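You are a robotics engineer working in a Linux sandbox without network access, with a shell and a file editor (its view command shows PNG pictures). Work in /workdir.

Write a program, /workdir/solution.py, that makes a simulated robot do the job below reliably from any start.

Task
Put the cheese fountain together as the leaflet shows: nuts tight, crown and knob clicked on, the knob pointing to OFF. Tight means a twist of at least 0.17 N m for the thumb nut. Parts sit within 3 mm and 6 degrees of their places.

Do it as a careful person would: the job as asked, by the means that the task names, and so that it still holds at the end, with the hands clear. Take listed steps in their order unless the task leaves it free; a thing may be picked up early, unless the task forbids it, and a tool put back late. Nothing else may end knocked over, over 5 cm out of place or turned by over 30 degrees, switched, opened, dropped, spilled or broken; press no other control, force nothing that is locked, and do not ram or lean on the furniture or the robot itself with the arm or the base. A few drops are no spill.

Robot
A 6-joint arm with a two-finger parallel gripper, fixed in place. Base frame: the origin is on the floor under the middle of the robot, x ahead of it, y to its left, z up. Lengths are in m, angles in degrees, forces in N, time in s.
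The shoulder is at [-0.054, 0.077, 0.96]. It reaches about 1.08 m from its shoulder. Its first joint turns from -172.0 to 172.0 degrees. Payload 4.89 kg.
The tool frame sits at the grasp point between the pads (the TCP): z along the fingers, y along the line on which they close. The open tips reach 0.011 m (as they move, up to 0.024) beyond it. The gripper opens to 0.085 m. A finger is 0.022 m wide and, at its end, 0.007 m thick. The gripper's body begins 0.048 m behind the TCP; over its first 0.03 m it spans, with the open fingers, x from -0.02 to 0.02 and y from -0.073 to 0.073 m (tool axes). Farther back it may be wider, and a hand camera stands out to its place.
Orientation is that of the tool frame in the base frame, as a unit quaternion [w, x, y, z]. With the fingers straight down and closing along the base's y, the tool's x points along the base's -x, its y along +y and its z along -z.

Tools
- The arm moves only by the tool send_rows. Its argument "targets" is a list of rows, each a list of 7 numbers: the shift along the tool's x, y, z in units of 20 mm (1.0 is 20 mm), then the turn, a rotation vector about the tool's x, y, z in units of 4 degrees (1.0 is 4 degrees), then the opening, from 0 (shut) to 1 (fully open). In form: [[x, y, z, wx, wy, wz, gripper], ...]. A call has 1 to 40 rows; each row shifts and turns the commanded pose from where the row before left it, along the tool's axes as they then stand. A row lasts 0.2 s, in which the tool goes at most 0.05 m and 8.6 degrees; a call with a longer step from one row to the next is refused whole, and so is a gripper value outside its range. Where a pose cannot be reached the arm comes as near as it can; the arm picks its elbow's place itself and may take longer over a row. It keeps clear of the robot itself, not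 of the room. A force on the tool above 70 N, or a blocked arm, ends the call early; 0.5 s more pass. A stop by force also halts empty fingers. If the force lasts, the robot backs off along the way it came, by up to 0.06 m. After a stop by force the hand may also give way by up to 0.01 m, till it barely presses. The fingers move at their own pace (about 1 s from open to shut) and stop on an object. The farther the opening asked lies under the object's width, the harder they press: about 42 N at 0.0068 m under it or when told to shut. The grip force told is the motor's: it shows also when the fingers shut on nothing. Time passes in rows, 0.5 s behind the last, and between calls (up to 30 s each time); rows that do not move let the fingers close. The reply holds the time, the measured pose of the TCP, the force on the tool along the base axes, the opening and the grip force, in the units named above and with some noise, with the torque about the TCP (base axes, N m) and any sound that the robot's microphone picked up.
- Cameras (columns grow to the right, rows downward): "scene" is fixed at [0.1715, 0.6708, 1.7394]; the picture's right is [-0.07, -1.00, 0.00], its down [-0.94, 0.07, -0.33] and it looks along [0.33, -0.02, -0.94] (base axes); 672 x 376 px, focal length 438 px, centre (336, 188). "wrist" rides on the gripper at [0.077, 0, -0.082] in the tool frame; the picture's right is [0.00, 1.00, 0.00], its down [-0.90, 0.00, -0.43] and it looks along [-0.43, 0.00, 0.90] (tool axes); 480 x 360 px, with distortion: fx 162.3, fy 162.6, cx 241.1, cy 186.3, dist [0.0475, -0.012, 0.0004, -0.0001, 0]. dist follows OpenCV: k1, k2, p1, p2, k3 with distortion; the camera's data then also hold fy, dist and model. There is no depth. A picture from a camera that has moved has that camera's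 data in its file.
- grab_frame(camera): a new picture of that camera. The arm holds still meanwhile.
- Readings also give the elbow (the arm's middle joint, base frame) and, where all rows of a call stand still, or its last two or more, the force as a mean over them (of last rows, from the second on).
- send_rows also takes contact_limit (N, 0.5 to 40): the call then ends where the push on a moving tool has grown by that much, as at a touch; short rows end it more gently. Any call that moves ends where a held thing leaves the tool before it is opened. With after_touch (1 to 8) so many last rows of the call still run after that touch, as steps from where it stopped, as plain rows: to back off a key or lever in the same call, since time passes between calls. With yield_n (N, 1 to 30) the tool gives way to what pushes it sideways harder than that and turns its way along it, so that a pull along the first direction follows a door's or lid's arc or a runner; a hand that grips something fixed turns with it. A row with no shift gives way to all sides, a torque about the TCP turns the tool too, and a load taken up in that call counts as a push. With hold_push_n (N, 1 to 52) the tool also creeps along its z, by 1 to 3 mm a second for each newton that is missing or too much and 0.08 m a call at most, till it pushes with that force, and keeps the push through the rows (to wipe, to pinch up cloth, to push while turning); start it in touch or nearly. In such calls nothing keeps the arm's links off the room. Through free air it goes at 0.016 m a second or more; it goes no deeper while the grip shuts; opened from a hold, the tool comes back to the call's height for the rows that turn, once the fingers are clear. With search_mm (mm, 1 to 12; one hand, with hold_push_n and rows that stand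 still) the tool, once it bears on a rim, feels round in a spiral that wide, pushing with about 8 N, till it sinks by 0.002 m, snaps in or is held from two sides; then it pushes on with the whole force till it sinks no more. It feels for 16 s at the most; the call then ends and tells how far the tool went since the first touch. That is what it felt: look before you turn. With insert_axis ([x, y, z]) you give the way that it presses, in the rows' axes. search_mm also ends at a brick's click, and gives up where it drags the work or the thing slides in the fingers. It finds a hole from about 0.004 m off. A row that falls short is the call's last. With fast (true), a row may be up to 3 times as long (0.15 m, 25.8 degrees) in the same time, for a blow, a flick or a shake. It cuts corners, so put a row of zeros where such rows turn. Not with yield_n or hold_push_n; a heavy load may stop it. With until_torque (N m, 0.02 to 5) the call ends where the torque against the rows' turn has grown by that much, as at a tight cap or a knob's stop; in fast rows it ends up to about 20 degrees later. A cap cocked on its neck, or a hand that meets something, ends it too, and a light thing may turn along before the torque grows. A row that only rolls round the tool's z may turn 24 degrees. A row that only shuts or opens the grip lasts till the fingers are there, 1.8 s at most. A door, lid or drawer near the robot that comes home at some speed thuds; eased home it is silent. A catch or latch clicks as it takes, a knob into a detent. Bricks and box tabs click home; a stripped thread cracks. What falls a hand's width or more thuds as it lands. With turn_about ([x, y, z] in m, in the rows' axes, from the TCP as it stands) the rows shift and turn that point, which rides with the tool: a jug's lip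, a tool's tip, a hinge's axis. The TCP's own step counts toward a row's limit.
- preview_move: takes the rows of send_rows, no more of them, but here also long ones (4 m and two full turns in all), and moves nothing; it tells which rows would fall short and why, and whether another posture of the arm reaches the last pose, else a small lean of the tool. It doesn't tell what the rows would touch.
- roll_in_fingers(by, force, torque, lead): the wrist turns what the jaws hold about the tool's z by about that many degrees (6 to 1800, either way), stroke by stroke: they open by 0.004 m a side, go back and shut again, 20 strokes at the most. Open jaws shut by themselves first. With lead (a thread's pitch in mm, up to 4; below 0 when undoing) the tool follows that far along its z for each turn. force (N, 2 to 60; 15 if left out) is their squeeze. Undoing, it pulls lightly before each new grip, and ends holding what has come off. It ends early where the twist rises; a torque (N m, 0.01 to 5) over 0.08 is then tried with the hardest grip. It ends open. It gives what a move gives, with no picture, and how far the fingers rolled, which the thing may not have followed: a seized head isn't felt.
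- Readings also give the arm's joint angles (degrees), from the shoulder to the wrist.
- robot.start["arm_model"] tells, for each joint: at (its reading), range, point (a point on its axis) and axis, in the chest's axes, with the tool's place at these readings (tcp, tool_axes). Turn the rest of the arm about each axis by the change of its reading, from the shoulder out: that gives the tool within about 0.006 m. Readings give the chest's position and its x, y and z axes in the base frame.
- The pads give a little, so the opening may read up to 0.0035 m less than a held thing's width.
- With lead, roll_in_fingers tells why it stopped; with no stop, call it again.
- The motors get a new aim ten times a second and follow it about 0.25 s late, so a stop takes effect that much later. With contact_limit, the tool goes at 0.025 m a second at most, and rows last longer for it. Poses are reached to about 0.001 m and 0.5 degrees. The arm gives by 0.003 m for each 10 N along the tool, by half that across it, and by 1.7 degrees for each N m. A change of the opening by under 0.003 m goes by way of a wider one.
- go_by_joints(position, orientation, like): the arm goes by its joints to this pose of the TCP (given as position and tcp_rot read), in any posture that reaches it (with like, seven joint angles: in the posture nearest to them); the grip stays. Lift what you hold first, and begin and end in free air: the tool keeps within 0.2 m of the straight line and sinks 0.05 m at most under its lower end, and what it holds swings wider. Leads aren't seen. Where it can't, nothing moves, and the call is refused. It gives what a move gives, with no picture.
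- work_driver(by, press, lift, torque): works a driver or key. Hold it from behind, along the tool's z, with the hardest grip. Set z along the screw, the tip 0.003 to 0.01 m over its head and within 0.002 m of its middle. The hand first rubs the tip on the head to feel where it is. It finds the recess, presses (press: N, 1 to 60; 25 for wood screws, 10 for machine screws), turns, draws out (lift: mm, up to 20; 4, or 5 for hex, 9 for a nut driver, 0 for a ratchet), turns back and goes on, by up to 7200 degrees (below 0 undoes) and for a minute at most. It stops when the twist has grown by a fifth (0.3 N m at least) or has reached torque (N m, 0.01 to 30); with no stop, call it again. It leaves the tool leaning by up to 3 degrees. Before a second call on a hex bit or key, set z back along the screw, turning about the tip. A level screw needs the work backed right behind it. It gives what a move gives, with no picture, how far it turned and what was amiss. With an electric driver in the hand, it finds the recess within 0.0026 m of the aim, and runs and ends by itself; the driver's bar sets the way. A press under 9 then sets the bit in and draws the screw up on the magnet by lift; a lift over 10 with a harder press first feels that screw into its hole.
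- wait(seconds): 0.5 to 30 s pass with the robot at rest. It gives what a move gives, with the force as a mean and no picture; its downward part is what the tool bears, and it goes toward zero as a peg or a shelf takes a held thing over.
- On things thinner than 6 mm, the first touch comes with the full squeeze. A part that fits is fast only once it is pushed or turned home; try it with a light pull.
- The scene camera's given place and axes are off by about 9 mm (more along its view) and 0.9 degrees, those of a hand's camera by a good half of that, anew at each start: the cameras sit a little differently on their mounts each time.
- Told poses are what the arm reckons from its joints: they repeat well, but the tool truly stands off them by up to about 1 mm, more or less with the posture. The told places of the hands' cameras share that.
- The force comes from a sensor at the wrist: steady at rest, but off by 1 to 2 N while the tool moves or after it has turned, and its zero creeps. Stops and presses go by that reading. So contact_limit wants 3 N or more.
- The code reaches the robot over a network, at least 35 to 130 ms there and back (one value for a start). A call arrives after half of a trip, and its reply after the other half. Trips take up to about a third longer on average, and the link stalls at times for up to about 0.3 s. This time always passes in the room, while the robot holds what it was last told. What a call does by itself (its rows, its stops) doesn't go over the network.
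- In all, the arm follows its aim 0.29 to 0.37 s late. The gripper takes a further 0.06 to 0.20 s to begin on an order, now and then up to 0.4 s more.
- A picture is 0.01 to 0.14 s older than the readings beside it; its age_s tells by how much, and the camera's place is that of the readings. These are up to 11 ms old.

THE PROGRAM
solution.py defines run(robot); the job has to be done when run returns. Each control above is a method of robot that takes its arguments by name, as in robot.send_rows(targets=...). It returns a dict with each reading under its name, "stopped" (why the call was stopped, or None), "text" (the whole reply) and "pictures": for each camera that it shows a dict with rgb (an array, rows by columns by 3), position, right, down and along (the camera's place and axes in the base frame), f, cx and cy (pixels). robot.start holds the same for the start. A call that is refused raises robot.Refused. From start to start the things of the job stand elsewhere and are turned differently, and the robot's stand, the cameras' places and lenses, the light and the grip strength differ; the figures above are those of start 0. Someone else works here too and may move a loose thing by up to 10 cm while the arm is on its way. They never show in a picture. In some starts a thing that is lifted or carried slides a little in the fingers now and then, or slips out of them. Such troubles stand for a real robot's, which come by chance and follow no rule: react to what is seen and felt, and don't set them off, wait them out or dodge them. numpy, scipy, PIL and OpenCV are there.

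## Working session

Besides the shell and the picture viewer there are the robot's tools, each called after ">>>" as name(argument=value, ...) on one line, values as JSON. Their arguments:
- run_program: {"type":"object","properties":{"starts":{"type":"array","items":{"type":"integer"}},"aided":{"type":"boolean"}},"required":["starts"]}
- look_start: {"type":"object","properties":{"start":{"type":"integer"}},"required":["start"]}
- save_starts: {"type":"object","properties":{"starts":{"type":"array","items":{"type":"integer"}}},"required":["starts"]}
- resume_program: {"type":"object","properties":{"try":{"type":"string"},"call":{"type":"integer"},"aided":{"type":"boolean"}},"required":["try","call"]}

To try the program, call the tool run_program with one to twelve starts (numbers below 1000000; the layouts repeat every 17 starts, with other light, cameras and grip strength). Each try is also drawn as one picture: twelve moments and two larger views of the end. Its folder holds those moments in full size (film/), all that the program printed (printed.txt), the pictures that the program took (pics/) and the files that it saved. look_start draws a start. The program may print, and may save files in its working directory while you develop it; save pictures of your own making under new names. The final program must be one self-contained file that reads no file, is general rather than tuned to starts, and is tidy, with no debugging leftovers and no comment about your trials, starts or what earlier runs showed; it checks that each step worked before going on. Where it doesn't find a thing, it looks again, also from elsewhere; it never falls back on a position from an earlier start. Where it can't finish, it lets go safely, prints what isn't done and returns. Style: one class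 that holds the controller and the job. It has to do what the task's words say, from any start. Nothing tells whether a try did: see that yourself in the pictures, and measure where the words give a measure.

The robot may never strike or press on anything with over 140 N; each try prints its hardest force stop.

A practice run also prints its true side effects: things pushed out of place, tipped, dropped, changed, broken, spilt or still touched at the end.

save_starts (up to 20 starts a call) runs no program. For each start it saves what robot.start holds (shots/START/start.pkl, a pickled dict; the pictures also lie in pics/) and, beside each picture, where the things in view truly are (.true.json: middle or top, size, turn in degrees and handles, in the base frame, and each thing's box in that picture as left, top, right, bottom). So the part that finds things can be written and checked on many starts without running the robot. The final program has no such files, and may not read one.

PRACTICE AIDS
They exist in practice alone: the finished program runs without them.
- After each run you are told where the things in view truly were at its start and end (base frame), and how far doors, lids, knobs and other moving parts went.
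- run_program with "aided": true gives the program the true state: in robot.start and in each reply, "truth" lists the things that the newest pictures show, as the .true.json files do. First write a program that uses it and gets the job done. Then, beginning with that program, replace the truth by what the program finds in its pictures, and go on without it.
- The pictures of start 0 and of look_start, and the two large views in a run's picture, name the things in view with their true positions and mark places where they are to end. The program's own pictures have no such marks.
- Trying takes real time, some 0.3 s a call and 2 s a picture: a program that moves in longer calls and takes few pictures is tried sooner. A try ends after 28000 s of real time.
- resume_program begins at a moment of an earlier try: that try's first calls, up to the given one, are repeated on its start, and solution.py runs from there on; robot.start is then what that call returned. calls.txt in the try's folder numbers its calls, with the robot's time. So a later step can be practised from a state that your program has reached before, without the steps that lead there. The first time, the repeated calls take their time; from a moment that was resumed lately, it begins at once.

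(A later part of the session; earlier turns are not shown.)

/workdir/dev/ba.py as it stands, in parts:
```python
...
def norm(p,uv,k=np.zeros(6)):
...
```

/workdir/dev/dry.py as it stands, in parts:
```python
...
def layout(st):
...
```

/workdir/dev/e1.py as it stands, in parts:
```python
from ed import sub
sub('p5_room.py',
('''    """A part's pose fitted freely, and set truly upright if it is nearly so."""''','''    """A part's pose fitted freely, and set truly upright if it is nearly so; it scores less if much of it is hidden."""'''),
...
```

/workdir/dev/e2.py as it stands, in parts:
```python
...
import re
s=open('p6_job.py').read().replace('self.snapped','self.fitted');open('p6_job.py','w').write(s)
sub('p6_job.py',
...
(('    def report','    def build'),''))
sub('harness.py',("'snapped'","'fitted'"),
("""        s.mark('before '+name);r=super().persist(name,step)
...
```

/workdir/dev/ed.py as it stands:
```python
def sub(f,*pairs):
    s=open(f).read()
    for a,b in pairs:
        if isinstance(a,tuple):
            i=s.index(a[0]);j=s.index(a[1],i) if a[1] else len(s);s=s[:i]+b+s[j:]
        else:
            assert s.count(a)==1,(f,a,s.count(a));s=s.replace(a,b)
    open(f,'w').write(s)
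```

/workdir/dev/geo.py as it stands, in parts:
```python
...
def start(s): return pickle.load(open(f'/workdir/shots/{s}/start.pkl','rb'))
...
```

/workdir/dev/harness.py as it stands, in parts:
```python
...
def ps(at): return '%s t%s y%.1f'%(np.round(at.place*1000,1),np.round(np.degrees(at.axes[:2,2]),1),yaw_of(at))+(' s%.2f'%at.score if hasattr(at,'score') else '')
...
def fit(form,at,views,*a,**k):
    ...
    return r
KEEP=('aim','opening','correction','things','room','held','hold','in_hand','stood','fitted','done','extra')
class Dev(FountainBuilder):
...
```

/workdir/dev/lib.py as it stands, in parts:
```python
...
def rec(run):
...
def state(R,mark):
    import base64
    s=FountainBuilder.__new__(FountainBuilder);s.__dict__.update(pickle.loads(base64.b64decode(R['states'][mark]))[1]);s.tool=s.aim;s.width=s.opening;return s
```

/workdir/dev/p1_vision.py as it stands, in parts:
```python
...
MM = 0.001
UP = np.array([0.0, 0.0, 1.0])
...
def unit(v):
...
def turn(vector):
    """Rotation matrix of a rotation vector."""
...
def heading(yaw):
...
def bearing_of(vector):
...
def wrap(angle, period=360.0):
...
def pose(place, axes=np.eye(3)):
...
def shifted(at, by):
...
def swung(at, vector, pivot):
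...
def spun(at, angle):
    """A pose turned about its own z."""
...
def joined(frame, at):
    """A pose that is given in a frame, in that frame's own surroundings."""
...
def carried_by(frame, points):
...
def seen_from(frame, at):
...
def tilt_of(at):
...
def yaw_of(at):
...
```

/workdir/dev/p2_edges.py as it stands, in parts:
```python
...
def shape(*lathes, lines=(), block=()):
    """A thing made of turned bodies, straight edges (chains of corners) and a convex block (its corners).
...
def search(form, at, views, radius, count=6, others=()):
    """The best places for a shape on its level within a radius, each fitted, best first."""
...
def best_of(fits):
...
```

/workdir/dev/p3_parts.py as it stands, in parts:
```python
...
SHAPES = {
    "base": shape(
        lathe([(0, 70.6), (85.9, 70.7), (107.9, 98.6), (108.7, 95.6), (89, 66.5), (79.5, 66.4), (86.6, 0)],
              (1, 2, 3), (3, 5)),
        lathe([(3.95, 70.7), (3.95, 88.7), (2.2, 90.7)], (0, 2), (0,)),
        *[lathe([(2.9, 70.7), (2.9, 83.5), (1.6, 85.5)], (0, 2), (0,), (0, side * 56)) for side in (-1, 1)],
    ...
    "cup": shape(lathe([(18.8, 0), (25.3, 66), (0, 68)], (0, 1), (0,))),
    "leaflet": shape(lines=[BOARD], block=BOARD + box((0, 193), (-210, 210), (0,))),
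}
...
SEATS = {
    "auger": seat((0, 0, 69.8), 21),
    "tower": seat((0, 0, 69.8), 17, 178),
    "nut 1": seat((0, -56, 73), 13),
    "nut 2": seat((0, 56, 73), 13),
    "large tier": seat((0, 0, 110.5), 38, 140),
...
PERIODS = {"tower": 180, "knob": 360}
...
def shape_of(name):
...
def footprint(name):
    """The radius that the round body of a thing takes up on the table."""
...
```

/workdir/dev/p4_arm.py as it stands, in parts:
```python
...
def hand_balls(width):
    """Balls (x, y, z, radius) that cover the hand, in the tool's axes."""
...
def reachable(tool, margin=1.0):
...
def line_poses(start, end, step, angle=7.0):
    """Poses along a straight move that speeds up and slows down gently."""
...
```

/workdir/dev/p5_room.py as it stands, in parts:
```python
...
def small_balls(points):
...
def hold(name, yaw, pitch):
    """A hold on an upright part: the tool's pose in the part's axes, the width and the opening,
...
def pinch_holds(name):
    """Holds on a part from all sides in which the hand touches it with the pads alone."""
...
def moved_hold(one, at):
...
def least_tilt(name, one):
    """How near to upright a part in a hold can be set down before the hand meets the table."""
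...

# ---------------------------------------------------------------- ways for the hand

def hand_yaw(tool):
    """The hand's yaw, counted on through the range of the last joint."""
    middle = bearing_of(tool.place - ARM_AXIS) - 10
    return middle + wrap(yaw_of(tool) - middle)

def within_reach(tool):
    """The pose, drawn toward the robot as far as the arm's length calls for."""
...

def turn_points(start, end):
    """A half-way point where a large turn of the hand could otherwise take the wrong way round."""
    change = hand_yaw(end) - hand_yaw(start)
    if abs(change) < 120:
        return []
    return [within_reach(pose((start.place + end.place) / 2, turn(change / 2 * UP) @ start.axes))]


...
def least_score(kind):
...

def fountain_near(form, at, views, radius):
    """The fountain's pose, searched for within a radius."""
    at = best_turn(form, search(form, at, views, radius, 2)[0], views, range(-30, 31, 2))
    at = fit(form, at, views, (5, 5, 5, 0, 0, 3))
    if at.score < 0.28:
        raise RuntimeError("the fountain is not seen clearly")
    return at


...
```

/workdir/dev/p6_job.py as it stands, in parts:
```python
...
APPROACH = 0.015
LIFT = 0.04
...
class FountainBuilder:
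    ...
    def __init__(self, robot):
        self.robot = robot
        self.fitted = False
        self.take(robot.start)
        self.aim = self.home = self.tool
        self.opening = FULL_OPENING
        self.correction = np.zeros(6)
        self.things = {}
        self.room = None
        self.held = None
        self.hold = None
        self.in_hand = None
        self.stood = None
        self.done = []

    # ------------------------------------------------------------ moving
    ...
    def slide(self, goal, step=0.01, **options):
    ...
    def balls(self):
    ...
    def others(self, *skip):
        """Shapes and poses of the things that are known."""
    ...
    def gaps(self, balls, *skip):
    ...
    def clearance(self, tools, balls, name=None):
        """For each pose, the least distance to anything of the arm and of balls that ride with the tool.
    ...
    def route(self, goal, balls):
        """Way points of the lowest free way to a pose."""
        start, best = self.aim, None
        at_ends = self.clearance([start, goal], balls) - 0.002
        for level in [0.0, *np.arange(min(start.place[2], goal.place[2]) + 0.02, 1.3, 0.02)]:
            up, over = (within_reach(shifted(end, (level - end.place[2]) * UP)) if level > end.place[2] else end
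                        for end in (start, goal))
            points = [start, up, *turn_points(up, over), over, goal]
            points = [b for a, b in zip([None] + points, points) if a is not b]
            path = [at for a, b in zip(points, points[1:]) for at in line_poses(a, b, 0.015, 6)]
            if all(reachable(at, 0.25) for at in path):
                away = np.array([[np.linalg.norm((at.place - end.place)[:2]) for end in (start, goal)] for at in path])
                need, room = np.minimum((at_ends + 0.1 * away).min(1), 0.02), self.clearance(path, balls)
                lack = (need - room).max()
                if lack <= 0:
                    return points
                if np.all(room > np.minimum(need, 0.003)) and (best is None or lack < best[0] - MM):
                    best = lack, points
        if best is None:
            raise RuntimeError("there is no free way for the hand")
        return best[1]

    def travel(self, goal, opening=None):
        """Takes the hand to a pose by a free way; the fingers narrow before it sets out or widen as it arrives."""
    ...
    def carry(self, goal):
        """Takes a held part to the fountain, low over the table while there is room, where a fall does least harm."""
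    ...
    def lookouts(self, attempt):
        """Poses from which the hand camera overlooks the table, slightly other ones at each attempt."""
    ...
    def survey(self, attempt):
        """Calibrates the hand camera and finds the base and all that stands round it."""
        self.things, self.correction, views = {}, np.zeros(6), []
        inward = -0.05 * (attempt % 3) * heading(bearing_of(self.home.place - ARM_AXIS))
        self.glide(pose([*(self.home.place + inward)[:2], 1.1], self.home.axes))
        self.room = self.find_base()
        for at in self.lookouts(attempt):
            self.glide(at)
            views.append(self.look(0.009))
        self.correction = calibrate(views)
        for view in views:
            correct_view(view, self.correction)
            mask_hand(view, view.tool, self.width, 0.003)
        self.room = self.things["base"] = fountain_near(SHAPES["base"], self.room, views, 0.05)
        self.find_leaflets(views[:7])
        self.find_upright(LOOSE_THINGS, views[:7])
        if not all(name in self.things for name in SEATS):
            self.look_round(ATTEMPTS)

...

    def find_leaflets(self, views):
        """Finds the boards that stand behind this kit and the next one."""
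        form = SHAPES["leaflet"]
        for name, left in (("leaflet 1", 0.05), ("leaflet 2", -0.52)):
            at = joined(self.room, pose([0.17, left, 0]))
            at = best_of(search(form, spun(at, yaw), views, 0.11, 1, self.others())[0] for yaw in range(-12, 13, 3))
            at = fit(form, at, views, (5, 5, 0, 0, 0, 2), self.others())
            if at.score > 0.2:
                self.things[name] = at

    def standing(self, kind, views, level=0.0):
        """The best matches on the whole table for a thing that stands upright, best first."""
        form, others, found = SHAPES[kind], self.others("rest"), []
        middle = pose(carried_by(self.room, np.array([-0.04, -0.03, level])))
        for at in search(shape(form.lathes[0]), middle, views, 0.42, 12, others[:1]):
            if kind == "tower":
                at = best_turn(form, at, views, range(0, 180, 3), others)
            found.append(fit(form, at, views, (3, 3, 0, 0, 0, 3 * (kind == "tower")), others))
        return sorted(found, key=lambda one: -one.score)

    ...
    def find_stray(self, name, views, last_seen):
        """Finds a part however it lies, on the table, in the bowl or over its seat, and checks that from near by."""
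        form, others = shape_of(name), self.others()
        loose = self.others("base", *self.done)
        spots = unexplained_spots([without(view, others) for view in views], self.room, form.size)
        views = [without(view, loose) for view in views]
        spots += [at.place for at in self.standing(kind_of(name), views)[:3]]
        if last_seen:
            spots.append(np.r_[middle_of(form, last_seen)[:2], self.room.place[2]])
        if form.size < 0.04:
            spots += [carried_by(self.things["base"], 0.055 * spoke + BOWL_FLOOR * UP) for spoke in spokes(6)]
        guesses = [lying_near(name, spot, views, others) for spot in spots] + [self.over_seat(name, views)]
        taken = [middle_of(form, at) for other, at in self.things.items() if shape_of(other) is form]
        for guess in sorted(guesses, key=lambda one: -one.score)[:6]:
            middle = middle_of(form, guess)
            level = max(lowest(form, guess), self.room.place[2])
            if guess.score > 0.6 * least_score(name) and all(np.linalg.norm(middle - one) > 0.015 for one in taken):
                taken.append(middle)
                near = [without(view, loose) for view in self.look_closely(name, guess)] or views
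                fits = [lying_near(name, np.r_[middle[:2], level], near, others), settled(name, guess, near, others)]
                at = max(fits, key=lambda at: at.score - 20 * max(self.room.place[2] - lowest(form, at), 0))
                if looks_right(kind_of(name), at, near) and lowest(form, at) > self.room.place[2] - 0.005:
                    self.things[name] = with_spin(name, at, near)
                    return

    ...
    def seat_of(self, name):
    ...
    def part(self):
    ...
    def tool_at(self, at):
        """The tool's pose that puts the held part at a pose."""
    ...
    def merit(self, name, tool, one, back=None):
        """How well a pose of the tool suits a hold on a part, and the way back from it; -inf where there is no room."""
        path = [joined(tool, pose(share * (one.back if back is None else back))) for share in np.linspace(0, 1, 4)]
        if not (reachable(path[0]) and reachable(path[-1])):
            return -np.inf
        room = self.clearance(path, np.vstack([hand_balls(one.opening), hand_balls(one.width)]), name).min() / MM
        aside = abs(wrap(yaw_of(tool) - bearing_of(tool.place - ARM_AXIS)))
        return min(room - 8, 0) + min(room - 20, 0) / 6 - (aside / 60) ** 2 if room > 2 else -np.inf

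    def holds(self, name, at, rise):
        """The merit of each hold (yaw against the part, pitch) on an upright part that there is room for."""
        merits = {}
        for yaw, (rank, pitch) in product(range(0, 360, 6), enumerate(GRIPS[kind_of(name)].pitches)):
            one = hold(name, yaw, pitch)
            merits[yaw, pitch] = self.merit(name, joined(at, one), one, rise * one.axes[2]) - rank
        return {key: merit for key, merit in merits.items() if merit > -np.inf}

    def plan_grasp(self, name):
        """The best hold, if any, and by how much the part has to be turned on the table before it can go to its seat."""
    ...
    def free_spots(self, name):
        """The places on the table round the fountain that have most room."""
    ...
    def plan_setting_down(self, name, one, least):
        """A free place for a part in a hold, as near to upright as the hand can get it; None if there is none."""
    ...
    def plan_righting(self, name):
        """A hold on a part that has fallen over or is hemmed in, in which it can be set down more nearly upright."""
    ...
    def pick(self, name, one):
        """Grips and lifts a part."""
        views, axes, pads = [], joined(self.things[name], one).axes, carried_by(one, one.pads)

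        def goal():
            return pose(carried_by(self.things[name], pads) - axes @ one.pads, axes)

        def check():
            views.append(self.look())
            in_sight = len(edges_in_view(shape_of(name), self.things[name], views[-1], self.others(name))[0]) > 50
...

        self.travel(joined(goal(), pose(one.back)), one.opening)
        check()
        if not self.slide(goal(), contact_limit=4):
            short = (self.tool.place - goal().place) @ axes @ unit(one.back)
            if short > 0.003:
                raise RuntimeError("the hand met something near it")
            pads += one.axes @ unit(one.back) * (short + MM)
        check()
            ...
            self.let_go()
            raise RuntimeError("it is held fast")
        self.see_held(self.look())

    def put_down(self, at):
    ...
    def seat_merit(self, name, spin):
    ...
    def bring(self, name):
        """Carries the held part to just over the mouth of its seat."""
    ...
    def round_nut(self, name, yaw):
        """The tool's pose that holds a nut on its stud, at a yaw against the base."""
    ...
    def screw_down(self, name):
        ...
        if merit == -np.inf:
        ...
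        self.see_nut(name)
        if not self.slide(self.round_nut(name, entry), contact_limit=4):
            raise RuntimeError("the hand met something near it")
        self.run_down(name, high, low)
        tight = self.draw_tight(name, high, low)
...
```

```bash
cd /workdir/dev; cat > e3.py <<'EOF'
from ed import sub
sub('p3_parts.py',('''    "leaflet": shape(''','''    "table": shape(lines=[[(140, 315, 0), (-260, 315, 0), (-260, -300, 0)]]),
    "leaflet": shape('''))
sub('p5_room.py',('''def turn_points''','''def way_up(tool, centre, aside, level):
    """Way points from a pose up to a level, after a step away from a centre if the pose lies beside it."""
    points, outward = [tool], (tool.place - centre) * [1, 1, 0]
    if aside and np.linalg.norm(outward) > 0.09:
        points.append(shifted(tool, aside * unit(outward)))
    if level > tool.place[2]:
        points.append(within_reach(shifted(points[-1], (level - tool.place[2]) * UP)))
    return points


def turn_points'''))
sub('p6_job.py',
(('        start, best = self.aim, None\n','            path = [at for a, b in zip(points, points[1:]) for at in line_poses(a, b, 0.015, 6)]\n            if all'),
'''        start, centre, best = self.aim, self.things["base"].place, None
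        at_ends = self.clearance([start, goal], balls) - 0.002
        levels = [0.0, *np.arange(min(start.place[2], goal.place[2]) + 0.02, 1.3, 0.02)]
        for (first, last), level in product([(0, 0), (0.04, 0), (0, 0.04)], levels):
            up, down = way_up(start, centre, first, level), way_up(goal, centre, last, level)[::-1]
            points = up + turn_points(up[-1], down[0]) + down
'''),
('''        self.find_leaflets(views[:7])
''','''        self.find_fixtures(views[:7])
'''),
(('    def find_leaflets','    def standing'),'''    def find_fixtures(self, views):
        """Finds the table's corner, from which the room is reckoned, and the boards behind this kit and the next."""
        at = turned_near(SHAPES["table"], self.room, views, 0.03, range(-7, 8), self.others())
        if at.score > 0.15:
            self.room = at
        for name, left in (("leaflet 1", 0.05), ("leaflet 2", -0.52)):
            at = joined(self.room, pose([0.17, left, 0]))
            at = turned_near(SHAPES["leaflet"], at, views, 0.11, range(-12, 13, 3), self.others())
            if at.score > 0.2:
                self.things[name] = at

'''),
('''        for guess in sorted(guesses, key=lambda one: -one.score)[:6]:
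''','''        guesses = sorted((one for one in guesses if one.score > 0.6 * least_score(name)), key=lambda one: -one.score)
        for guess in guesses[:6] + [self.seat_of(name)]:
'''),
('''            if guess.score > 0.6 * least_score(name) and all(''','''            if all('''),
('''        self.done = []
''','''        self.bumps = []
        self.done = []
'''),
('''        return min(room - 8, 0) + min(room - 20, 0) / 6 - (aside / 60) ** 2 if room > 2 else -np.inf
''','''        bumps = sum(np.linalg.norm(tool.place - at.place) < 0.07 and abs(wrap(yaw_of(tool) - yaw_of(at))) < 20
                    for at in self.bumps)
        return min(room - 8, 0) + min(room - 20, 0) / 6 - (aside / 60) ** 2 - 5 * bumps if room > 2 else -np.inf
'''),
('''            if short > 0.003:
''','''            if short > 0.003:
                self.bumps.append(self.tool)
'''),
('''        if not self.slide(self.round_nut(name, entry), contact_limit=4):
''','''        if not self.slide(self.round_nut(name, entry), contact_limit=4):
            self.bumps.append(self.tool)
'''),
)
sub('p5_room.py',('''def fountain_near''','''def turned_near(form, at, views, radius, angles, others):
    """The best match for a long thing on the table, within a radius and turned by one of some angles."""
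    at = best_of(search(form, spun(at, angle), views, radius, 1, others)[0] for angle in angles)
    return fit(form, at, views, (5, 5, 0, 0, 0, 2), others)


def fountain_near'''))
sub('harness.py',("'fitted'","'fitted','bumps'"))
sub('lib.py',("s.tool=s.aim;","s.tool=s.aim;s.__dict__.setdefault('bumps',[]);"))
EOF
python3 e3.py; cat > m33.py <<'EOF'
from lib import *
seen=set()
for d in sorted(glob.glob('../runs/0*'),reverse=True):
    n=int(d.split('start')[1]);
    if n in seen or not os.path.exists(d+'/rec.pkl'): continue
    R=rec(d[8:])
    if 'before auger' not in R['states']: continue
    s=state(R,'before auger');seen.add(n)
    vs=[R['views'][c] for c in [c for c in sorted(R['views']) if c<22][1:8]]
    t=time.time();at=turned_near(SHAPES['table'],s.room,vs,0.03,range(-7,8),s.others(*[k for k in s.things if k!='base']))
    print(n,ps(at),ps(seen_from(s.room,at)),'%.1fs'%(time.time()-t),'leaflets',[np.round(seen_from(at,s.things[k]).place[:2]*1000) for k in s.things if 'leaf' in k])
EOF
OMP_NUM_THREADS=1 python3 m33.py
```

```text
9 [482.5 683.9 741.3] t0.0 y45.0 s0.79 [-1.5 -2.1 -0. ] t0.0 y-0.2 1.6s leaflets [array([196.,  -4.]), array([ 142., -527.])]
5 [447.4 649.2 740.6] t0.0 y45.0 s0.78 [-5.4 -6.  -0. ] t0.0 y-1.0 1.5s leaflets [array([140.,  82.]), array([ 142., -528.])]
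3 [480.9 756.1 740.4] t0.0 y45.1 s0.78 [-1.3 -2.3  0. ] t0.0 y-0.1 1.5s leaflets [array([136.,  56.]), array([ 142., -527.])]
15 [482.9 683.8 740.7] t0.0 y44.9 s0.79 [-1.5 -2.3 -0. ] t0.0 y0.1 1.5s leaflets [array([201.,  79.]), array([ 142., -528.])]
12 [552.8 614.9 741.6] t0.0 y45.0 s0.77 [ -8.6 -24.4   0. ] t0.0 y3.8 1.5s leaflets [array([176.,  81.]), array([ 142., -529.])]
1 [482.7 686.3 740.6] t0.0 y45.1 s0.77 [-0.9 -1.8 -0. ] t0.0 y-0.0 1.5s leaflets [array([180.,  89.]), array([ 141., -529.])]
13 [482.6 684.6 741. ] t0.0 y45.0 s0.78 [-1.5 -2.4 -0. ] t0.0 y-0.1 1.5s leaflets [array([199.,  91.]), array([ 142., -528.])]
4 [482.3 755.3 741.7] t0.0 y45.0 s0.76 [-1.2 -1.9 -0. ] t0.0 y-0.2 1.4s leaflets [array([187.,  74.]), array([ 142., -528.])]
2 [482.4 756.  742. ] t0.0 y45.0 s0.79 [-17.1  -9.    0. ] t0.0 y-2.3 1.4s leaflets [array([171.,  70.]), array([ 142., -529.])]
11 [554.6 686.  741.3] t0.0 y45.0 s0.77 [-0.8 -1.7 -0. ] t0.0 y-0.0 1.4s leaflets [array([151.,  87.]), array([ 142., -530.])]
10 [481.8 755.8 740.8] t0.0 y45.0 s0.77 [-21.6  11.    0. ] t0.0 y3.2 1.4s leaflets [array([170.,  76.]), array([ 142., -528.])]
7 [482.4 755.8 740.1] t0.0 y45.1 s0.79 [-1.6 -1.7 -0. ] t0.0 y0.1 1.5s leaflets [array([151.,  38.]), array([ 142., -528.])]
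25 [589.  719.8 741.7] t0.0 y45.0 s0.78 [-1.6 -1.8  0. ] t0.0 y-0.2 1.5s leaflets [array([198.,  51.]), array([ 142., -528.])]
20 [482.6 755.3 740.9] t0.0 y45.0 s0.79 [-1.6 -2.1 -0. ] t0.0 y-0.1 1.4s leaflets [array([136.,  56.]), array([ 142., -528.])]
6 [482.9 755.7 740.5] t0.0 y45.0 s0.77 [-11.9  -5.1   0. ] t0.0 y-0.2 1.3s leaflets []
32 [482.4 684.2 741.5] t0.0 y45.0 s0.79 [-1.4 -1.9 -0. ] t0.0 y-0.0 1.4s leaflets []
```

```bash
cd /workdir/dev; sed -i 's/        if at.score > 0.15:\n            self.room/X/' p6_job.py; python3 - <<'EOF'
from ed import sub
sub('p6_job.py',('''        if at.score > 0.15:
            self.room = at''','''        if at.score > 0.3:
            self.room = at'''))
EOF
cat > m34.py <<'EOF'
from lib import *
R=rec('024_start15');s=state(R,'error389');s.width=0.0444
def send(p,o=None,**k): print('send',len(p),ps(p[-1]));s.aim=s.tool=p[-1];return True
s.send=send
r=s.route
def route(*a):
    t=time.time();p=r(*a);print([ps(x) for x in p],time.time()-t);return p
s.route=route;s.see_work=lambda *a:True
s.bring('small tier')
EOF
OMP_NUM_THREADS=1 python3 m34.py; cat D; cat dry.py | head -60
```

```text
['[323.3 678.5 824.5] t145.0 y36.0', '[283.4 676.6 824.5] t145.0 y36.0', '[ 283.4  676.6 1064.5] t145.0 y36.0', '[ 474.9  682.5 1064.5] t145.5 y61.2', '[ 474.9  682.5 1049.1] t145.5 y61.2'] 0.8316879272460938
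send 24 [ 474.9  682.5 1049.1] t145.5 y61.2
send 5 [ 474.9  682.5 1039.1] t145.5 y61.2
send 6 [ 474.9  682.5 1011.1] t145.5 y61.2
send 2 [ 474.9  682.5 1009.1] t145.5 y61.2
#!/bin/bash
cd /workdir/dev; export OMP_NUM_THREADS=1 OPENBLAS_NUM_THREADS=1; (python3 dry.py 0 1 2 3 4 5 6 7 8 > /tmp/a.txt 2>&1 &  python3 dry.py 9 10 11 12 13 14 15 16 > /tmp/b.txt 2>&1; wait); cat /tmp/a.txt /tmp/b.txt | cut -c1-330
from lib import *
LEAF={1:(275,86,0),2:(253,53,0),3:(231,53,0),4:(282,77,0),5:(232,71,0),6:(289,80,0),7:(246,38,0),8:(293,54,0),10:(240,107,6),12:(258,70,0),13:(294,83,0),14:(268,-16,-8),15:(297,75,0),16:(258,76,0)}
def layout(st):
    T=json.load(open(f'../shots/{st}/pics/000_scene.true.json'))['things']
    s=FountainBuilder.__new__(FountainBuilder);s.things={};s.held=None;s.done=[];s.width=s.opening=.085;n=0
    for t in T:
        k=NAMES.get(t['name'])
        if not k or k=='cup': continue
        at=pose([*t['centre'][:2],.74],turn((t['yaw']+90)*UP))
        if k=='base': at=s.room=shifted(at,0.0245*at.axes[:,0])
        if k=='nut': n+=1;k='nut %d'%n
        s.things[k]=at
        if k=='rest': s.things['auger']=shifted(at,REST_HEIGHT*UP)
    for i,(u,v) in enumerate([(-183,-350),(-97,-355),(-6,-347),(83,-352)]): s.things['cup %d'%i]=joined(s.room,pose([u*MM,v*MM,0]))
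    u,v,y=LEAF.get(st,(240,60,0))
    s.things['leaflet 1']=joined(s.room,pose([(u-96.5)*MM,v*MM,0],turn(y*UP)));s.things['leaflet 2']=joined(s.room,pose([.14,-.53,0]))
    s.aim=s.tool=joined(s.room,pose([-.16,0,.25],hand_axes(150,0)))
    s.rooms=[]
    def travel(g,opening=None):
        if opening and opening<s.opening: s.width=s.opening=opening
        b=s.balls();P=s.route(g,b);s.aim=s.tool=g
        s.rooms.append(s.clearance([at for a, b in zip(P, P[1:]) for at in line_poses(a, b, 0.015, 6)],b).min()*1000)
        if opening: s.width=s.opening=opening
        return s.rooms[-1]
    s.travel=travel
    return s
if __name__=='__main__':
  for st in map(int,sys.argv[1:]):
    s=layout(st);out=[];t0=time.time();go=s.travel
    P=s.lookouts(0);out.append('survey %.0f'%(s.clearance([at for a, b in zip(P, P[1:]) for at in line_poses(a, b, 0.015, 6)],s.balls()).min()*1000))
    for name in SEATS:
        try:
          while 1:
            stage='grasp'
            h,spin=s.plan_grasp(name)
            if not h: raise RuntimeError
            stood=s.things[name];g=joined(stood,h);yaw=yaw_of(g);pitch=round(180-tilt_of(g))
            c0=s.clearance([g],hand_balls(h.opening),name).min()*1000;stage='way'
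            c1=go(joined(g,pose(h.back)),h.opening)
            s.held,s.hold,s.in_hand,s.width=name,h,seen_from(g,stood),h.width;l=s.things.pop(name)
            s.aim=s.tool=shifted(g,LIFT*UP)
            if not spin: break
            stage='spin';at=spun(stood,spin);c2=go(s.tool_at(shifted(at,LIFT*UP)));s.aim=s.tool=joined(s.tool_at(at),pose(h.back));s.held=None;s.things[name]=at;out.append('SPIN%d(%d,%d|%.0f,%.0f)'%(spin,wrap(yaw-yaw_of(s.room)),pitch,c0,c2))
          stage='mount';sp=max(range(0, 360, PERIODS.get(name, 6)), key=lambda spin: s.seat_merit(name, spin))
          if s.seat_merit(name,sp)==-np.inf: raise RuntimeError
          at=s.seat_of(name);g=s.tool_at(spun(at,sp));stage='carry';s.rooms=[]
          s.carry(shifted(g,(SEATS[name].entry+APPROACH)*UP));c2=min(s.rooms);c3=s.clearance([g],hand_balls(h.opening)).min()*1000
          s.aim=s.tool=shifted(g,GRIPS[kind_of(name)].rise*UP);s.width=s.opening=h.opening;s.held=None
          s.things[name]=at;x='' if 'nut' not in name else ' R%d'%-np.diff(s.stroke_range(name))[0]
          if min(c0,c1,c2,c3)<7.5 or x or name in PERIODS: out.append('%s(%d>%d,%d|%.0f,%.0f,%.0f,%.0f%s)'%(name[:2],wrap(yaw-yaw_of(s.room)),wrap(yaw_of(g)-yaw_of(s.room)),pitch,c0,c1,c2,c3,x))
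        except RuntimeError as e: out.append('%s FAIL %s'%(name,stage))
        s.held=None;s.things[name]=s.seat_of(name);s.done.append(name)
    try:
        s.rooms=[];s.aim=s.tool=shifted(s.aim,.05*UP)
        for k in (1,2,3):
            for at in s.lookouts(k)[:7]: go(at,.085)
        out.append('round %.0f'%min(s.rooms))
    except RuntimeError: out.append('ROUND FAIL %d'%len(s.rooms))
    print(st,*out,'%.0fs'%(time.time()-t0))
```

```bash
cd /workdir/dev; python3 - <<'EOF'
from ed import sub
sub('dry.py',("s.done=[];","s.done=[];s.bumps=[];"),
("    for i,(u,v) in enumerate([(-183","    b=s.room;u,v,y={5:(-5.4,-6,-1),12:(-8.6,-24.4,3.8),2:(-17,-9,-2.3),10:(-21.6,11,3.2),6:(-12,-5,0)}.get(st,(-1.5,-2,0));s.room=joined(b,pose([u*MM,v*MM,0],turn(y*UP)))\n    for i,(u,v) in enumerate([(-183"),
("s.things['leaflet 1']=joined(s.room,","s.things['leaflet 1']=joined(b,"))
EOF
./D | grep -oE '^[0-9]+|[a-z 0-9]* FAIL [a-z0-9]*|(la|me|sm)\([^)]*\)' | tr '\n' ' '
cat > dry2.py <<'EOF'
from dry import *
rng=np.random.default_rng(int(sys.argv[1]));t0=time.time();n=bad=0
while time.time()-t0<float(sys.argv[2]):
    st=int(rng.integers(17));s=layout(st);name=list(SEATS)[rng.integers(1,10)]
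    for k in SEATS:
        if k==name: break
        s.things[k]=s.seat_of(k);s.done.append(k)
    at=shifted(s.things[name],rng.uniform(.04,.1)*heading(rng.uniform(0,360)));loc=seen_from(s.room,at).place
    sk=small_balls(carried_by(at,shape_of(name).skin));L=(sk[:,:3]-s.room.place)@s.room.axes
    del s.things[name]
    if s.gaps(sk).min()<0.004 or L[:,0].min()<-0.26 or L[:,1].max()>0.315 or L[:,1].min()<-0.4 or np.linalg.norm(seen_from(s.things['base'],at).place)<0.09 or (loc[0]>seen_from(s.room,s.things['leaflet 1']).place[0] and loc[1]>-.2): continue
    if any(np.linalg.norm((at.place-o.place)[:2])<footprint(k) for k,o in s.things.items() if shape_of(k).lathes): continue
    s.things[name]=at;s.aim=s.tool=s.lookouts(1)[0];n+=1;go=s.travel;note=''
    try:
        stage='grasp';h,spin=s.plan_grasp(name)
        if not h: stage='right';h=s.plan_righting(name);note='hemmed'
        g=joined(at,h);stage='way';c1=go(joined(g,pose(h.back)),h.opening)
        s.held,s.hold,s.in_hand,s.width=name,h,seen_from(g,at),h.width;s.things.pop(name)
        lift=min(s.gaps(small_balls(sk[:,:3]+u*UP)).min() for u in np.arange(0,LIFT+.001,.004))
        if lift<0.001: note+=' lift hits %.0f'%(lift*1000)
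        s.aim=s.tool=shifted(g,LIFT*UP)
        if 'hemmed' in note: stage='aside';go(s.tool_at(shifted(s.plan_setting_down(name,h,0),LIFT*UP)))
        elif spin: stage='spin';go(s.tool_at(shifted(spun(at,spin),LIFT*UP)))
        else:
            stage='mount';sp=max(range(0, 360, PERIODS.get(name, 6)), key=lambda spin: s.seat_merit(name, spin))
            if s.seat_merit(name,sp)==-np.inf: raise RuntimeError
            stage='carry';s.carry(shifted(s.tool_at(spun(s.seat_of(name),sp)),(SEATS[name].entry+APPROACH)*UP))
    except RuntimeError as e: note+=' FAIL '+stage;bad+=1
    if note: print(st,name,np.round(loc[:2]*1000),'r%.0f'%(np.linalg.norm(seen_from(s.things['base'],at).place)*1000),note,flush=True)
print('n',n,'bad',bad)
EOF
export OMP_NUM_THREADS=1; (python3 dry2.py 1 300 > /tmp/a.txt & python3 dry2.py 2 300 > /tmp/b.txt; wait); echo; cat /tmp/a.txt /tmp/b.txt
```

```text
0 1 2 3 4 5 6 7 8 9 10 11 12 13 14 15 16 sm(14>18,35|20,11,5,11) 
7 nut 1 [ 36. -98.] r106  FAIL way
8 crown [  55. -129.] r142  FAIL way
1 large tier [ 58. 164.] r172  FAIL carry
12 knob [-89. -67.] r135 hemmed
15 bearing [ 231. -255.] r345 hemmed
3 tower [ 279. -219.] r354  FAIL right
3 nut 1 [ -60. -376.] r383 hemmed
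15 bearing [ 223. -250.] r335 hemmed
13 crown [-72. -89.] r117  lift hits -1
12 knob [-80. -42.] r112 hemmed
15 bearing [ 224. -263.] r346 hemmed
11 large tier [ -9. 170.] r168  FAIL carry
10 large tier [ 75. 146.] r167  FAIL carry
4 large tier [106. 176.] r203  FAIL right
n 269 bad 7
3 tower [ 296. -221.] r369  FAIL right
11 bearing [ -42. -323.] r328 hemmed
15 bearing [ 239. -210.] r318 hemmed
8 large tier [ 79. 144.] r161  FAIL right
16 knob [-150. -307.] r344 hemmed
16 knob [-146. -312.] r347 hemmed
6 large tier [ 92. 165.] r179  FAIL carry
2 large tier [ 34. 178.] r169  FAIL carry
10 knob [-168. -310.] r353 hemmed
n 270 bad 4
```

```bash
cd /workdir/dev; cat > e4.py <<'EOF'
from ed import sub
sub('p5_room.py',(('def way_up','def turn_points'),'''def way_up(tool, centre, dodge, level):
    """Way points from a pose up to a level. With a dodge, a pose that lies beside the centre first steps
    away from it, at that angle."""
    points, outward = [tool], (tool.place - centre)[:2]
    if dodge is not None and np.linalg.norm(outward) > 0.08:
        points.append(shifted(tool, 0.035 * heading(bearing_of(outward) + dodge)))
    if level > tool.place[2]:
        points.append(within_reach(shifted(points[-1], (level - tool.place[2]) * UP)))
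    return points


'''),('''# ---------------------------------------------------------------- ways for the hand
''','''# ---------------------------------------------------------------- ways for the hand

# Side steps at the start and at the end of a way, for where the bowl overhangs it.
DODGES = [(None, None), (0, None), (None, 0), (-60, None), (60, None), (None, -60), (None, 60)]

'''))
sub('p6_job.py',('product([(0, 0), (0.04, 0), (0, 0.04)], levels)','product(DODGES, levels)'),
('''                self.bumps.append(self.tool)
                raise RuntimeError("the hand met something near it")
            pads''','''                raise RuntimeError("the hand met something near it")
            pads'''),
('''        self.travel(joined(goal(), pose(one.back)), one.opening)
''','''        self.failed.append(goal())
        self.travel(joined(goal(), pose(one.back)), one.opening)
'''),
('''            raise RuntimeError("it is held fast")
''','''            raise RuntimeError("it is held fast")
        self.failed.pop()
'''),
('''        """Grips and lifts a part."""''','''        """Grips and lifts a part. A pose in which that fails is kept in mind, so that another is tried next."""'''),
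('self.bumps = []','self.failed = []'),('            self.bumps.append(self.tool)','            self.failed.append(self.tool)'),
(('        bumps = sum(','    def holds'),'''        failures = sum(np.linalg.norm(tool.place - at.place) < 0.035 and abs(wrap(yaw_of(tool) - yaw_of(at))) < 20
                       for at in self.failed)
        return min(room - 8, 0) + min(room - 20, 0) / 6 - (aside / 60) ** 2 - 3 * failures if room > 2 else -np.inf

'''))
sub('harness.py',("'bumps'","'failed'"));sub('lib.py',("'bumps'","'failed'"));sub('dry.py',("s.bumps","s.failed"))
EOF
python3 e4.py; cat > m35.py <<'EOF'
from dry import *
for st,name,u,v in [(4,'large tier',106,176),(8,'large tier',79,144),(1,'large tier',58,164),(11,'large tier',-9,170),(10,'large tier',75,146),(6,'large tier',92,165),(7,'nut 1',36,-98),(8,'crown',55,-129)]:
    s=layout(st)
    for k in SEATS:
        if k==name: break
        s.things[k]=s.seat_of(k);s.done.append(k)
    at=s.things[name]=joined(s.room,pose([u*MM,v*MM,0]));s.aim=s.tool=s.lookouts(1)[0]
    h,_=s.plan_grasp(name)
    if not h:
        sp=s.free_spots(name);print(st,'no hold',[np.round(seen_from(s.room,pose(p)).place[:2]*1000) for p in sp],[round(s.gaps(small_balls(p+shape_of(name).skin),name).min()*1000) for p in sp])
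        one=hold(name,0,10);print([round(s.clearance([joined(at,hold(name,y,10))],hand_balls(one.opening),name).min()*1000) for y in range(0,360,30)]);continue
    g=joined(at,h);msg=''
    try:
        msg+='way %.0f'%s.travel(joined(g,pose(h.back)),h.opening)
        s.held,s.hold,s.in_hand,s.width=name,h,seen_from(g,at),h.width;s.things.pop(name);s.aim=s.tool=shifted(g,LIFT*UP);s.rooms=[]
        msg+=' start %.0f'%(s.clearance([s.aim],s.balls())[0]*1000)
        sp=max(range(0, 360, 6), key=lambda spin: s.seat_merit(name, spin))
        s.carry(shifted(s.tool_at(spun(s.seat_of(name),sp)),(SEATS[name].entry+APPROACH)*UP));msg+=' carry %.0f'%min(s.rooms)
    except RuntimeError: msg+=' FAIL'
    print(st,name,round(wrap(yaw_of(g)-yaw_of(s.room))),msg)
EOF
OMP_NUM_THREADS=1 python3 m35.py
```

```text
4 no hold [array([ 70., 240.]), array([ 30., 180.]), array([ -90., -140.]), array([ 90., 140.]), array([  90., -120.]), array([-10., 240.])] [48, 26, 14, 9, 1, 0]
[-39, -35, -30, -17, -12, -6, -4, -4, -1, -6, -12, -27]
8 no hold [array([ 70., 240.]), array([ 30., 180.]), array([ 90., 140.]), array([  90., -220.]), array([-110., -120.]), array([-70., 140.])] [50, 26, 9, 18, 9, 0]
[-28, -26, -29, -30, -22, -10, -4, -3, -12, -24, -33, -32]
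1 large tier -36 way 18 start 19 carry 11
11 large tier -24 way 19 start 17 carry 12
10 large tier -36 way 13 start 16 carry 6
6 large tier -18 way 10 start 15 carry 16
7 nut 1 102 way 6 start 5 carry 9
8 crown 72 way 10 start 10 carry 13
```

```bash
cd /workdir/dev; cat > m36.py <<'EOF'
from dry import *
for st,name,u,v in [(4,'large tier',106,176),(8,'large tier',79,144),(3,'tower',279,-219)]:
    s=layout(st)
    for k in SEATS:
        if k==name: break
        s.things[k]=s.seat_of(k);s.done.append(k)
    at=s.things[name]=joined(s.room,pose([u*MM,v*MM,0]));s.aim=s.tool=s.lookouts(1)[0]
    P=[p for p in pinch_holds(name) if least_tilt(name,p)<1];print(len(P),sorted({(round(p.width*1000),round(180-tilt_of(p))) for p in P}))
    out=[]
    for p in P:
        for y in range(0,360,24):
            one=moved_hold(p,swung(p,y*UP,np.zeros(3)));t=joined(at,one)
            out.append((round(s.clearance([t],hand_balls(one.opening),name).min()*1000),reachable(t),round(wrap(yaw_of(t)-45)),round(180-tilt_of(t)),round(one.width*1000),s.merit(name,t,one)))
    print(sorted(out)[::-1][:4],sorted([o for o in out if o[1]])[::-1][:4])
EOF
OMP_NUM_THREADS=1 python3 m36.py | sed 's/np.//g'
```

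```text
47 [(55, 0), (55, 6), (55, 12), (55, 18), (55, 24), (55, 30), (55, 36), (55, 42), (55, 48), (55, 54), (55, 60), (55, 66), (55, 72)]
[(27, False_, 96, 24, 55, -inf), (25, False_, -72, 24, 55, -inf), (24, False_, 96, 24, 55, -inf), (22, False_, -48, 30, 55, -inf)] [(2, True_, 168, 42, 55, float64(-14.219065527081588)), (1, True_, 168, 42, 55, -inf), (0, True_, 24, 36, 55, -inf), (-1, True_, 24, 42, 55, -inf)]
47 [(55, 0), (55, 6), (55, 12), (55, 18), (55, 24), (55, 30), (55, 36), (55, 42), (55, 48), (55, 54), (55, 60), (55, 66), (55, 72)]
[(32, False_, 72, 30, 55, -inf), (29, False_, 72, 30, 55, -inf), (27, False_, -96, 30, 55, -inf), (26, False_, -96, 30, 55, -inf)] [(2, True_, -144, 24, 55, -inf), (-1, True_, 144, 48, 55, -inf), (-5, True_, -144, 24, 55, -inf), (-6, True_, 168, 42, 55, -inf)]
232 [(36, 0), (36, 6), (36, 12), (36, 18), (36, 24), (36, 30), (36, 36), (36, 42), (36, 48), (36, 54), (36, 60), (36, 66), (36, 72), (36, 78), (36, 84), (41, 0), (41, 6), (41, 12), (41, 18), (41, 24), (41, 30), (41, 36), (41, 42), (41, 48), (41, 54), (41, 60), (41, 66), (41, 72), (41, 78), (41, 84), (46, 18), (46, 24), (46, 30), (46, 36), (46, 42), (46, 48), (46, 54), (46, 60), (46, 66), (46, 72), (46, 78), (46, 84)]
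[(19, False_, -168, 66, 36, -inf), (19, False_, -168, 60, 36, -inf), (18, False_, -168, 66, 36, -inf), (18, False_, -168, 60, 36, -inf)] []
```

```bash
cd /workdir/dev; cat x9.py; python3 build.py x9.py; python3 names.py
```

```text
def experiment(s):
    s.build()
unused {'run'}
undefined attrs set() unused methods {'__init__', 'build'}
```

>>> run_program(starts=[34,46,48,50,40,42], aided=true)

```text
start 34: the program ran to its end; ended at 1000 s after 420 calls; force stops 0; side effects: none; picture: runs/025_start34/film.png
truly, at the start (base frame, m): fountain base middle [0.465, 0.741, 0.789], turned -45.0 degrees; auger middle [0.667, 0.576, 0.839], turned -48.0 degrees; fountain tower middle [0.698, 0.658, 0.824], turned -42.0 degrees; large fountain tier middle [0.387, 0.94, 0.758], turned -45.0 degrees; medium fountain tier middle [0.265, 0.866, 0.756], turned -44.0 degrees; small fountain tier middle [0.279, 0.708, 0.755], turned -46.0 degrees; auger bearing middle [0.584, 0.477, 0.757], turned 8.0 degrees; thumb nut middle [0.494, 0.497, 0.751], turned 20.0 degrees; thumb nut middle [0.494, 0.563, 0.751], turned 146.0 degrees; fountain crown middle [0.583, 0.628, 0.753], turned -60.0 degrees; heat knob middle [0.383, 0.575, 0.749], turned -103.0 degrees; hot dip cup middle [0.6, 0.38, 0.774], turned 5.0 degrees; tasting spoon middle [0.704, 0.308, 0.793], turned -45.0 degrees; mild dip cup middle [0.665, 0.438, 0.774], turned 105.0 degrees; tasting spoon middle [0.731, 0.281, 0.793], turned -45.0 degrees
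truly, at the end (base frame, m): fountain base middle [0.464, 0.74, 0.789], turned -44.0 degrees; fountain tower middle [0.482, 0.758, 0.894], turned -44.0 degrees; large fountain tier middle [0.482, 0.758, 0.869], turned -6.0 degrees; medium fountain tier middle [0.482, 0.758, 0.909], turned -52.0 degrees; small fountain tier middle [0.482, 0.758, 0.944], turned -48.0 degrees; auger bearing middle [0.482, 0.759, 0.99], turned -18.0 degrees; fountain crown middle [0.482, 0.758, 0.981], turned -68.0 degrees; heat knob middle [0.389, 0.663, 0.789], turned -44.0 degrees; auger rest middle [0.667, 0.576, 0.754], turned -48.0 degrees
The fountain is together.

start 46: the program ran to its end; ended at 938 s after 382 calls; force stops 0; side effects: none; picture: runs/025_start46/film.png
truly, at the start (base frame, m): fountain base middle [0.525, 0.623, 0.789], turned -49.0 degrees; auger middle [0.693, 0.392, 0.839], turned -69.0 degrees; fountain tower middle [0.814, 0.555, 0.824], turned -36.0 degrees; large fountain tier middle [0.431, 0.824, 0.758], turned 137.0 degrees; medium fountain tier middle [0.281, 0.711, 0.756], turned 105.0 degrees; small fountain tier middle [0.348, 0.558, 0.755], turned -53.0 degrees; auger bearing middle [0.728, 0.49, 0.757], turned 162.0 degrees; thumb nut middle [0.561, 0.359, 0.751], turned -7.0 degrees; thumb nut middle [0.658, 0.46, 0.751], turned -134.0 degrees; fountain crown middle [0.625, 0.321, 0.753], turned 110.0 degrees; heat knob middle [0.557, 0.443, 0.749], turned -140.0 degrees; hot dip cup middle [0.67, 0.239, 0.774], turned 5.0 degrees; auger rest middle [0.693, 0.392, 0.754], turned -69.0 degrees; mild dip cup middle [0.736, 0.296, 0.774], turned 105.0 degrees
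truly, at the end (base frame, m): fountain base middle [0.523, 0.623, 0.789], turned -48.0 degrees; fountain tower middle [0.541, 0.64, 0.894], turned -49.0 degrees; large fountain tier middle [0.541, 0.64, 0.869], turned 155.0 degrees; medium fountain tier middle [0.541, 0.64, 0.909], turned 86.0 degrees; small fountain tier middle [0.541, 0.64, 0.944], turned -48.0 degrees; auger bearing middle [0.542, 0.64, 0.99], turned 149.0 degrees; fountain crown middle [0.541, 0.64, 0.981], turned 145.0 degrees; heat knob middle [0.443, 0.552, 0.789], turned -48.0 degrees; auger rest middle [0.693, 0.392, 0.754], turned -69.0 degrees
truly, parts that move: mini oven timer dial turns from 0 (shut) to 270 (open) degrees: 0 at the start, 0 to 0 on the way, 0 at the end
base: there is no free way for the hand
The fountain is together.

start 48: the program ran to its end; ended at 881 s after 363 calls; force stops 0; side effects: none; picture: runs/025_start48/film.png
truly, at the start (base frame, m): fountain base middle [0.373, 0.7, 0.789], turned -45.0 degrees; auger middle [0.485, 0.497, 0.839], turned -10.0 degrees; fountain tower middle [0.529, 0.64, 0.824], turned 44.0 degrees; large fountain tier middle [0.245, 0.907, 0.758], turned -45.0 degrees; medium fountain tier middle [0.144, 0.804, 0.756], turned -45.0 degrees; small fountain tier middle [0.174, 0.652, 0.755], turned -36.0 degrees; auger bearing middle [0.433, 0.399, 0.757], turned -133.0 degrees; thumb nut middle [0.265, 0.564, 0.751], turned 109.0 degrees; thumb nut middle [0.079, 0.727, 0.751], turned 79.0 degrees; fountain crown middle [0.297, 0.468, 0.753], turned -64.0 degrees; heat knob middle [0.371, 0.431, 0.749], turned -168.0 degrees; hot dip cup middle [0.494, 0.345, 0.774], turned 5.0 degrees; mild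 dip cup middle [0.559, 0.402, 0.774], turned 105.0 degrees; tasting spoon middle [0.598, 0.272, 0.793], turned -45.0 degrees; auger rest middle [0.485, 0.497, 0.754], turned -10.0 degrees; tasting spoon middle [0.624, 0.245, 0.793], turned -45.0 degrees
truly, at the end (base frame, m): fountain base middle [0.371, 0.698, 0.789], turned -42.0 degrees; fountain tower middle [0.388, 0.716, 0.894], turned 138.0 degrees; large fountain tier middle [0.388, 0.716, 0.869], turned -21.0 degrees; medium fountain tier middle [0.388, 0.716, 0.909], turned -57.0 degrees; small fountain tier middle [0.388, 0.716, 0.944], turned -48.0 degrees; auger bearing middle [0.388, 0.716, 0.99], turned -99.0 degrees; fountain crown middle [0.388, 0.716, 0.981], turned -64.0 degrees; heat knob middle [0.299, 0.618, 0.789], turned -42.0 degrees; auger rest middle [0.485, 0.497, 0.754], turned -10.0 degrees
truly, parts that move: mini oven timer dial turns from 0 (shut) to 270 (open) degrees: 0 at the start, 0 to 0 on the way, 0 at the end
The fountain is together.

start 50: the program ran to its end; ended at 467 s after 208 calls; force stops 0; side effects: none; picture: runs/025_start50/film.png
truly, at the start (base frame, m): fountain base middle [0.36, 0.65, 0.789], turned -46.0 degrees; auger middle [0.529, 0.426, 0.839], turned -63.0 degrees; fountain tower middle [0.639, 0.561, 0.824], turned -111.0 degrees; large fountain tier middle [0.261, 0.841, 0.758], turned -36.0 degrees; medium fountain tier middle [0.111, 0.73, 0.756], turned -44.0 degrees; small fountain tier middle [0.218, 0.545, 0.755], turned -44.0 degrees; auger bearing middle [0.523, 0.574, 0.757], turned -141.0 degrees; thumb nut middle [0.393, 0.457, 0.751], turned 167.0 degrees; thumb nut middle [0.325, 0.44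, 0.751], turned -138.0 degrees; fountain crown middle [0.47, 0.494, 0.753], turned -62.0 degrees; heat knob middle [0.445, 0.387, 0.749], turned 117.0 degrees
truly, at the end (base frame, m): fountain base middle [0.36, 0.65, 0.789], turned -46.0 degrees; auger middle [0.529, 0.426, 0.839], turned -63.0 degrees; fountain tower middle [0.639, 0.561, 0.824], turned -111.0 degrees; large fountain tier middle [0.261, 0.841, 0.758], turned -36.0 degrees; medium fountain tier middle [0.111, 0.73, 0.756], turned -44.0 degrees; small fountain tier middle [0.218, 0.545, 0.755], turned -44.0 degrees; auger bearing middle [0.523, 0.574, 0.757], turned -141.0 degrees; thumb nut middle [0.393, 0.457, 0.751], turned 167.0 degrees; thumb nut middle [0.325, 0.44, 0.751], turned -138.0 degrees; fountain crown middle [0.47, 0.494, 0.753], turned -62.0 degrees; heat knob middle [0.445, 0.387, 0.749], turned 117.0 degrees
truly, parts that move: mini oven temperature dial turns from 0 (shut) to 270 (open) degrees: 0 at the start, 0 to 0 on the way, 0 at the end; mini oven timer dial turns from 0 (shut) to 270 (open) degrees: 0 at the start, 0 to 0 on the way, 0 at the end
base: there is no free way for the hand
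base: there is no free way for the hand
base: there is no free way for the hand
base: there is no free way for the hand
base: there is no free way for the hand
base: there is no free way for the hand
base: there is no free way for the hand
base: there is no free way for the hand
hand: there is no free way for the hand
hand: there is no free way for the hand
hand: there is no free way for the hand
hand: there is no free way for the hand
hand: there is no free way for the hand
hand: there is no free way for the hand
hand: there is no free way for the hand
hand: there is no free way for the hand
Not done: auger, tower, nut 1, nut 2, large tier, medium tier, small tier, crown, bearing, knob

start 40: the program ran to its end; ended at 1176 s after 508 calls; force stops 0; side effects: none; picture: runs/025_start40/film.png
truly, at the start (base frame, m): fountain base middle [0.47, 0.75, 0.789], turned -45.0 degrees; auger middle [0.668, 0.566, 0.839], turned -36.0 degrees; fountain tower middle [0.711, 0.685, 0.824], turned -79.0 degrees; large fountain tier middle [0.364, 0.972, 0.758], turned 74.0 degrees; medium fountain tier middle [0.196, 0.793, 0.756], turned 138.0 degrees; small fountain tier middle [0.275, 0.7, 0.755], turned -42.0 degrees; auger bearing middle [0.491, 0.542, 0.757], turned 122.0 degrees; thumb nut middle [0.29, 0.872, 0.751], turned 133.0 degrees; thumb nut middle [0.413, 0.521, 0.751], turned -176.0 degrees; fountain crown middle [0.539, 0.598, 0.753], turned -46.0 degrees; heat knob middle [0.588, 0.482, 0.749], turned -173.0 degrees
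truly, at the end (base frame, m): fountain base middle [0.468, 0.751, 0.789], turned -45.0 degrees; fountain tower middle [0.485, 0.769, 0.894], turned -45.0 degrees; large fountain tier middle [0.485, 0.769, 0.868], turned 100.0 degrees; medium fountain tier middle [0.485, 0.769, 0.909], turned 119.0 degrees; small fountain tier middle [0.485, 0.769, 0.944], turned -52.0 degrees; auger bearing middle [0.486, 0.77, 0.99], turned 131.0 degrees; fountain crown middle [0.485, 0.769, 0.981], turned -37.0 degrees; heat knob middle [0.392, 0.675, 0.789], turned -44.0 degrees; auger rest middle [0.668, 0.566, 0.754], turned -36.0 degrees
truly, parts that move: mini oven timer dial turns from 0 (shut) to 270 (open) degrees: 0 at the start, 0 to 0 on the way, 0 at the end; mini oven temperature dial turns from 0 (shut) to 270 (open) degrees: 0 at the start, 0 to 0 on the way, 0 at the end
The fountain is together.

start 42: the program ran to its end; ended at 1104 s after 479 calls; force stops 0; side effects: none; picture: runs/025_start42/film.png
truly, at the start (base frame, m): fountain base middle [0.571, 0.705, 0.789], turned -45.0 degrees; auger middle [0.726, 0.521, 0.839], turned -45.0 degrees; fountain tower middle [0.843, 0.648, 0.824], turned -119.0 degrees; large fountain tier middle [0.487, 0.904, 0.758], turned -142.0 degrees; medium fountain tier middle [0.317, 0.811, 0.756], turned 65.0 degrees; small fountain tier middle [0.388, 0.663, 0.755], turned -38.0 degrees; auger bearing middle [0.541, 0.48, 0.757], turned 173.0 degrees; thumb nut middle [0.431, 0.598, 0.751], turned -139.0 degrees; thumb nut middle [0.466, 0.533, 0.751], turned 62.0 degrees; fountain crown middle [0.702, 0.603, 0.753], turned -47.0 degrees; heat knob middle [0.607, 0.468, 0.749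], turned -137.0 degrees
truly, at the end (base frame, m): fountain base middle [0.57, 0.705, 0.789], turned -45.0 degrees; fountain tower middle [0.587, 0.723, 0.894], turned -45.0 degrees; large fountain tier middle [0.587, 0.724, 0.869], turned -118.0 degrees; medium fountain tier middle [0.587, 0.723, 0.908], turned 44.0 degrees; small fountain tier middle [0.587, 0.723, 0.944], turned -45.0 degrees; auger bearing middle [0.587, 0.723, 0.99], turned 178.0 degrees; fountain crown middle [0.587, 0.723, 0.981], turned -68.0 degrees; heat knob middle [0.495, 0.628, 0.789], turned -44.0 degrees; auger rest middle [0.726, 0.521, 0.754], turned -45.0 degrees
truly, parts that move: mini oven timer dial turns from 0 (shut) to 270 (open) degrees: 0 at the start, 0 to 0 on the way, 0 at the end
nut 1: it slipped out of the fingers
large tier: it slipped out of the fingers
The fountain is together.
```

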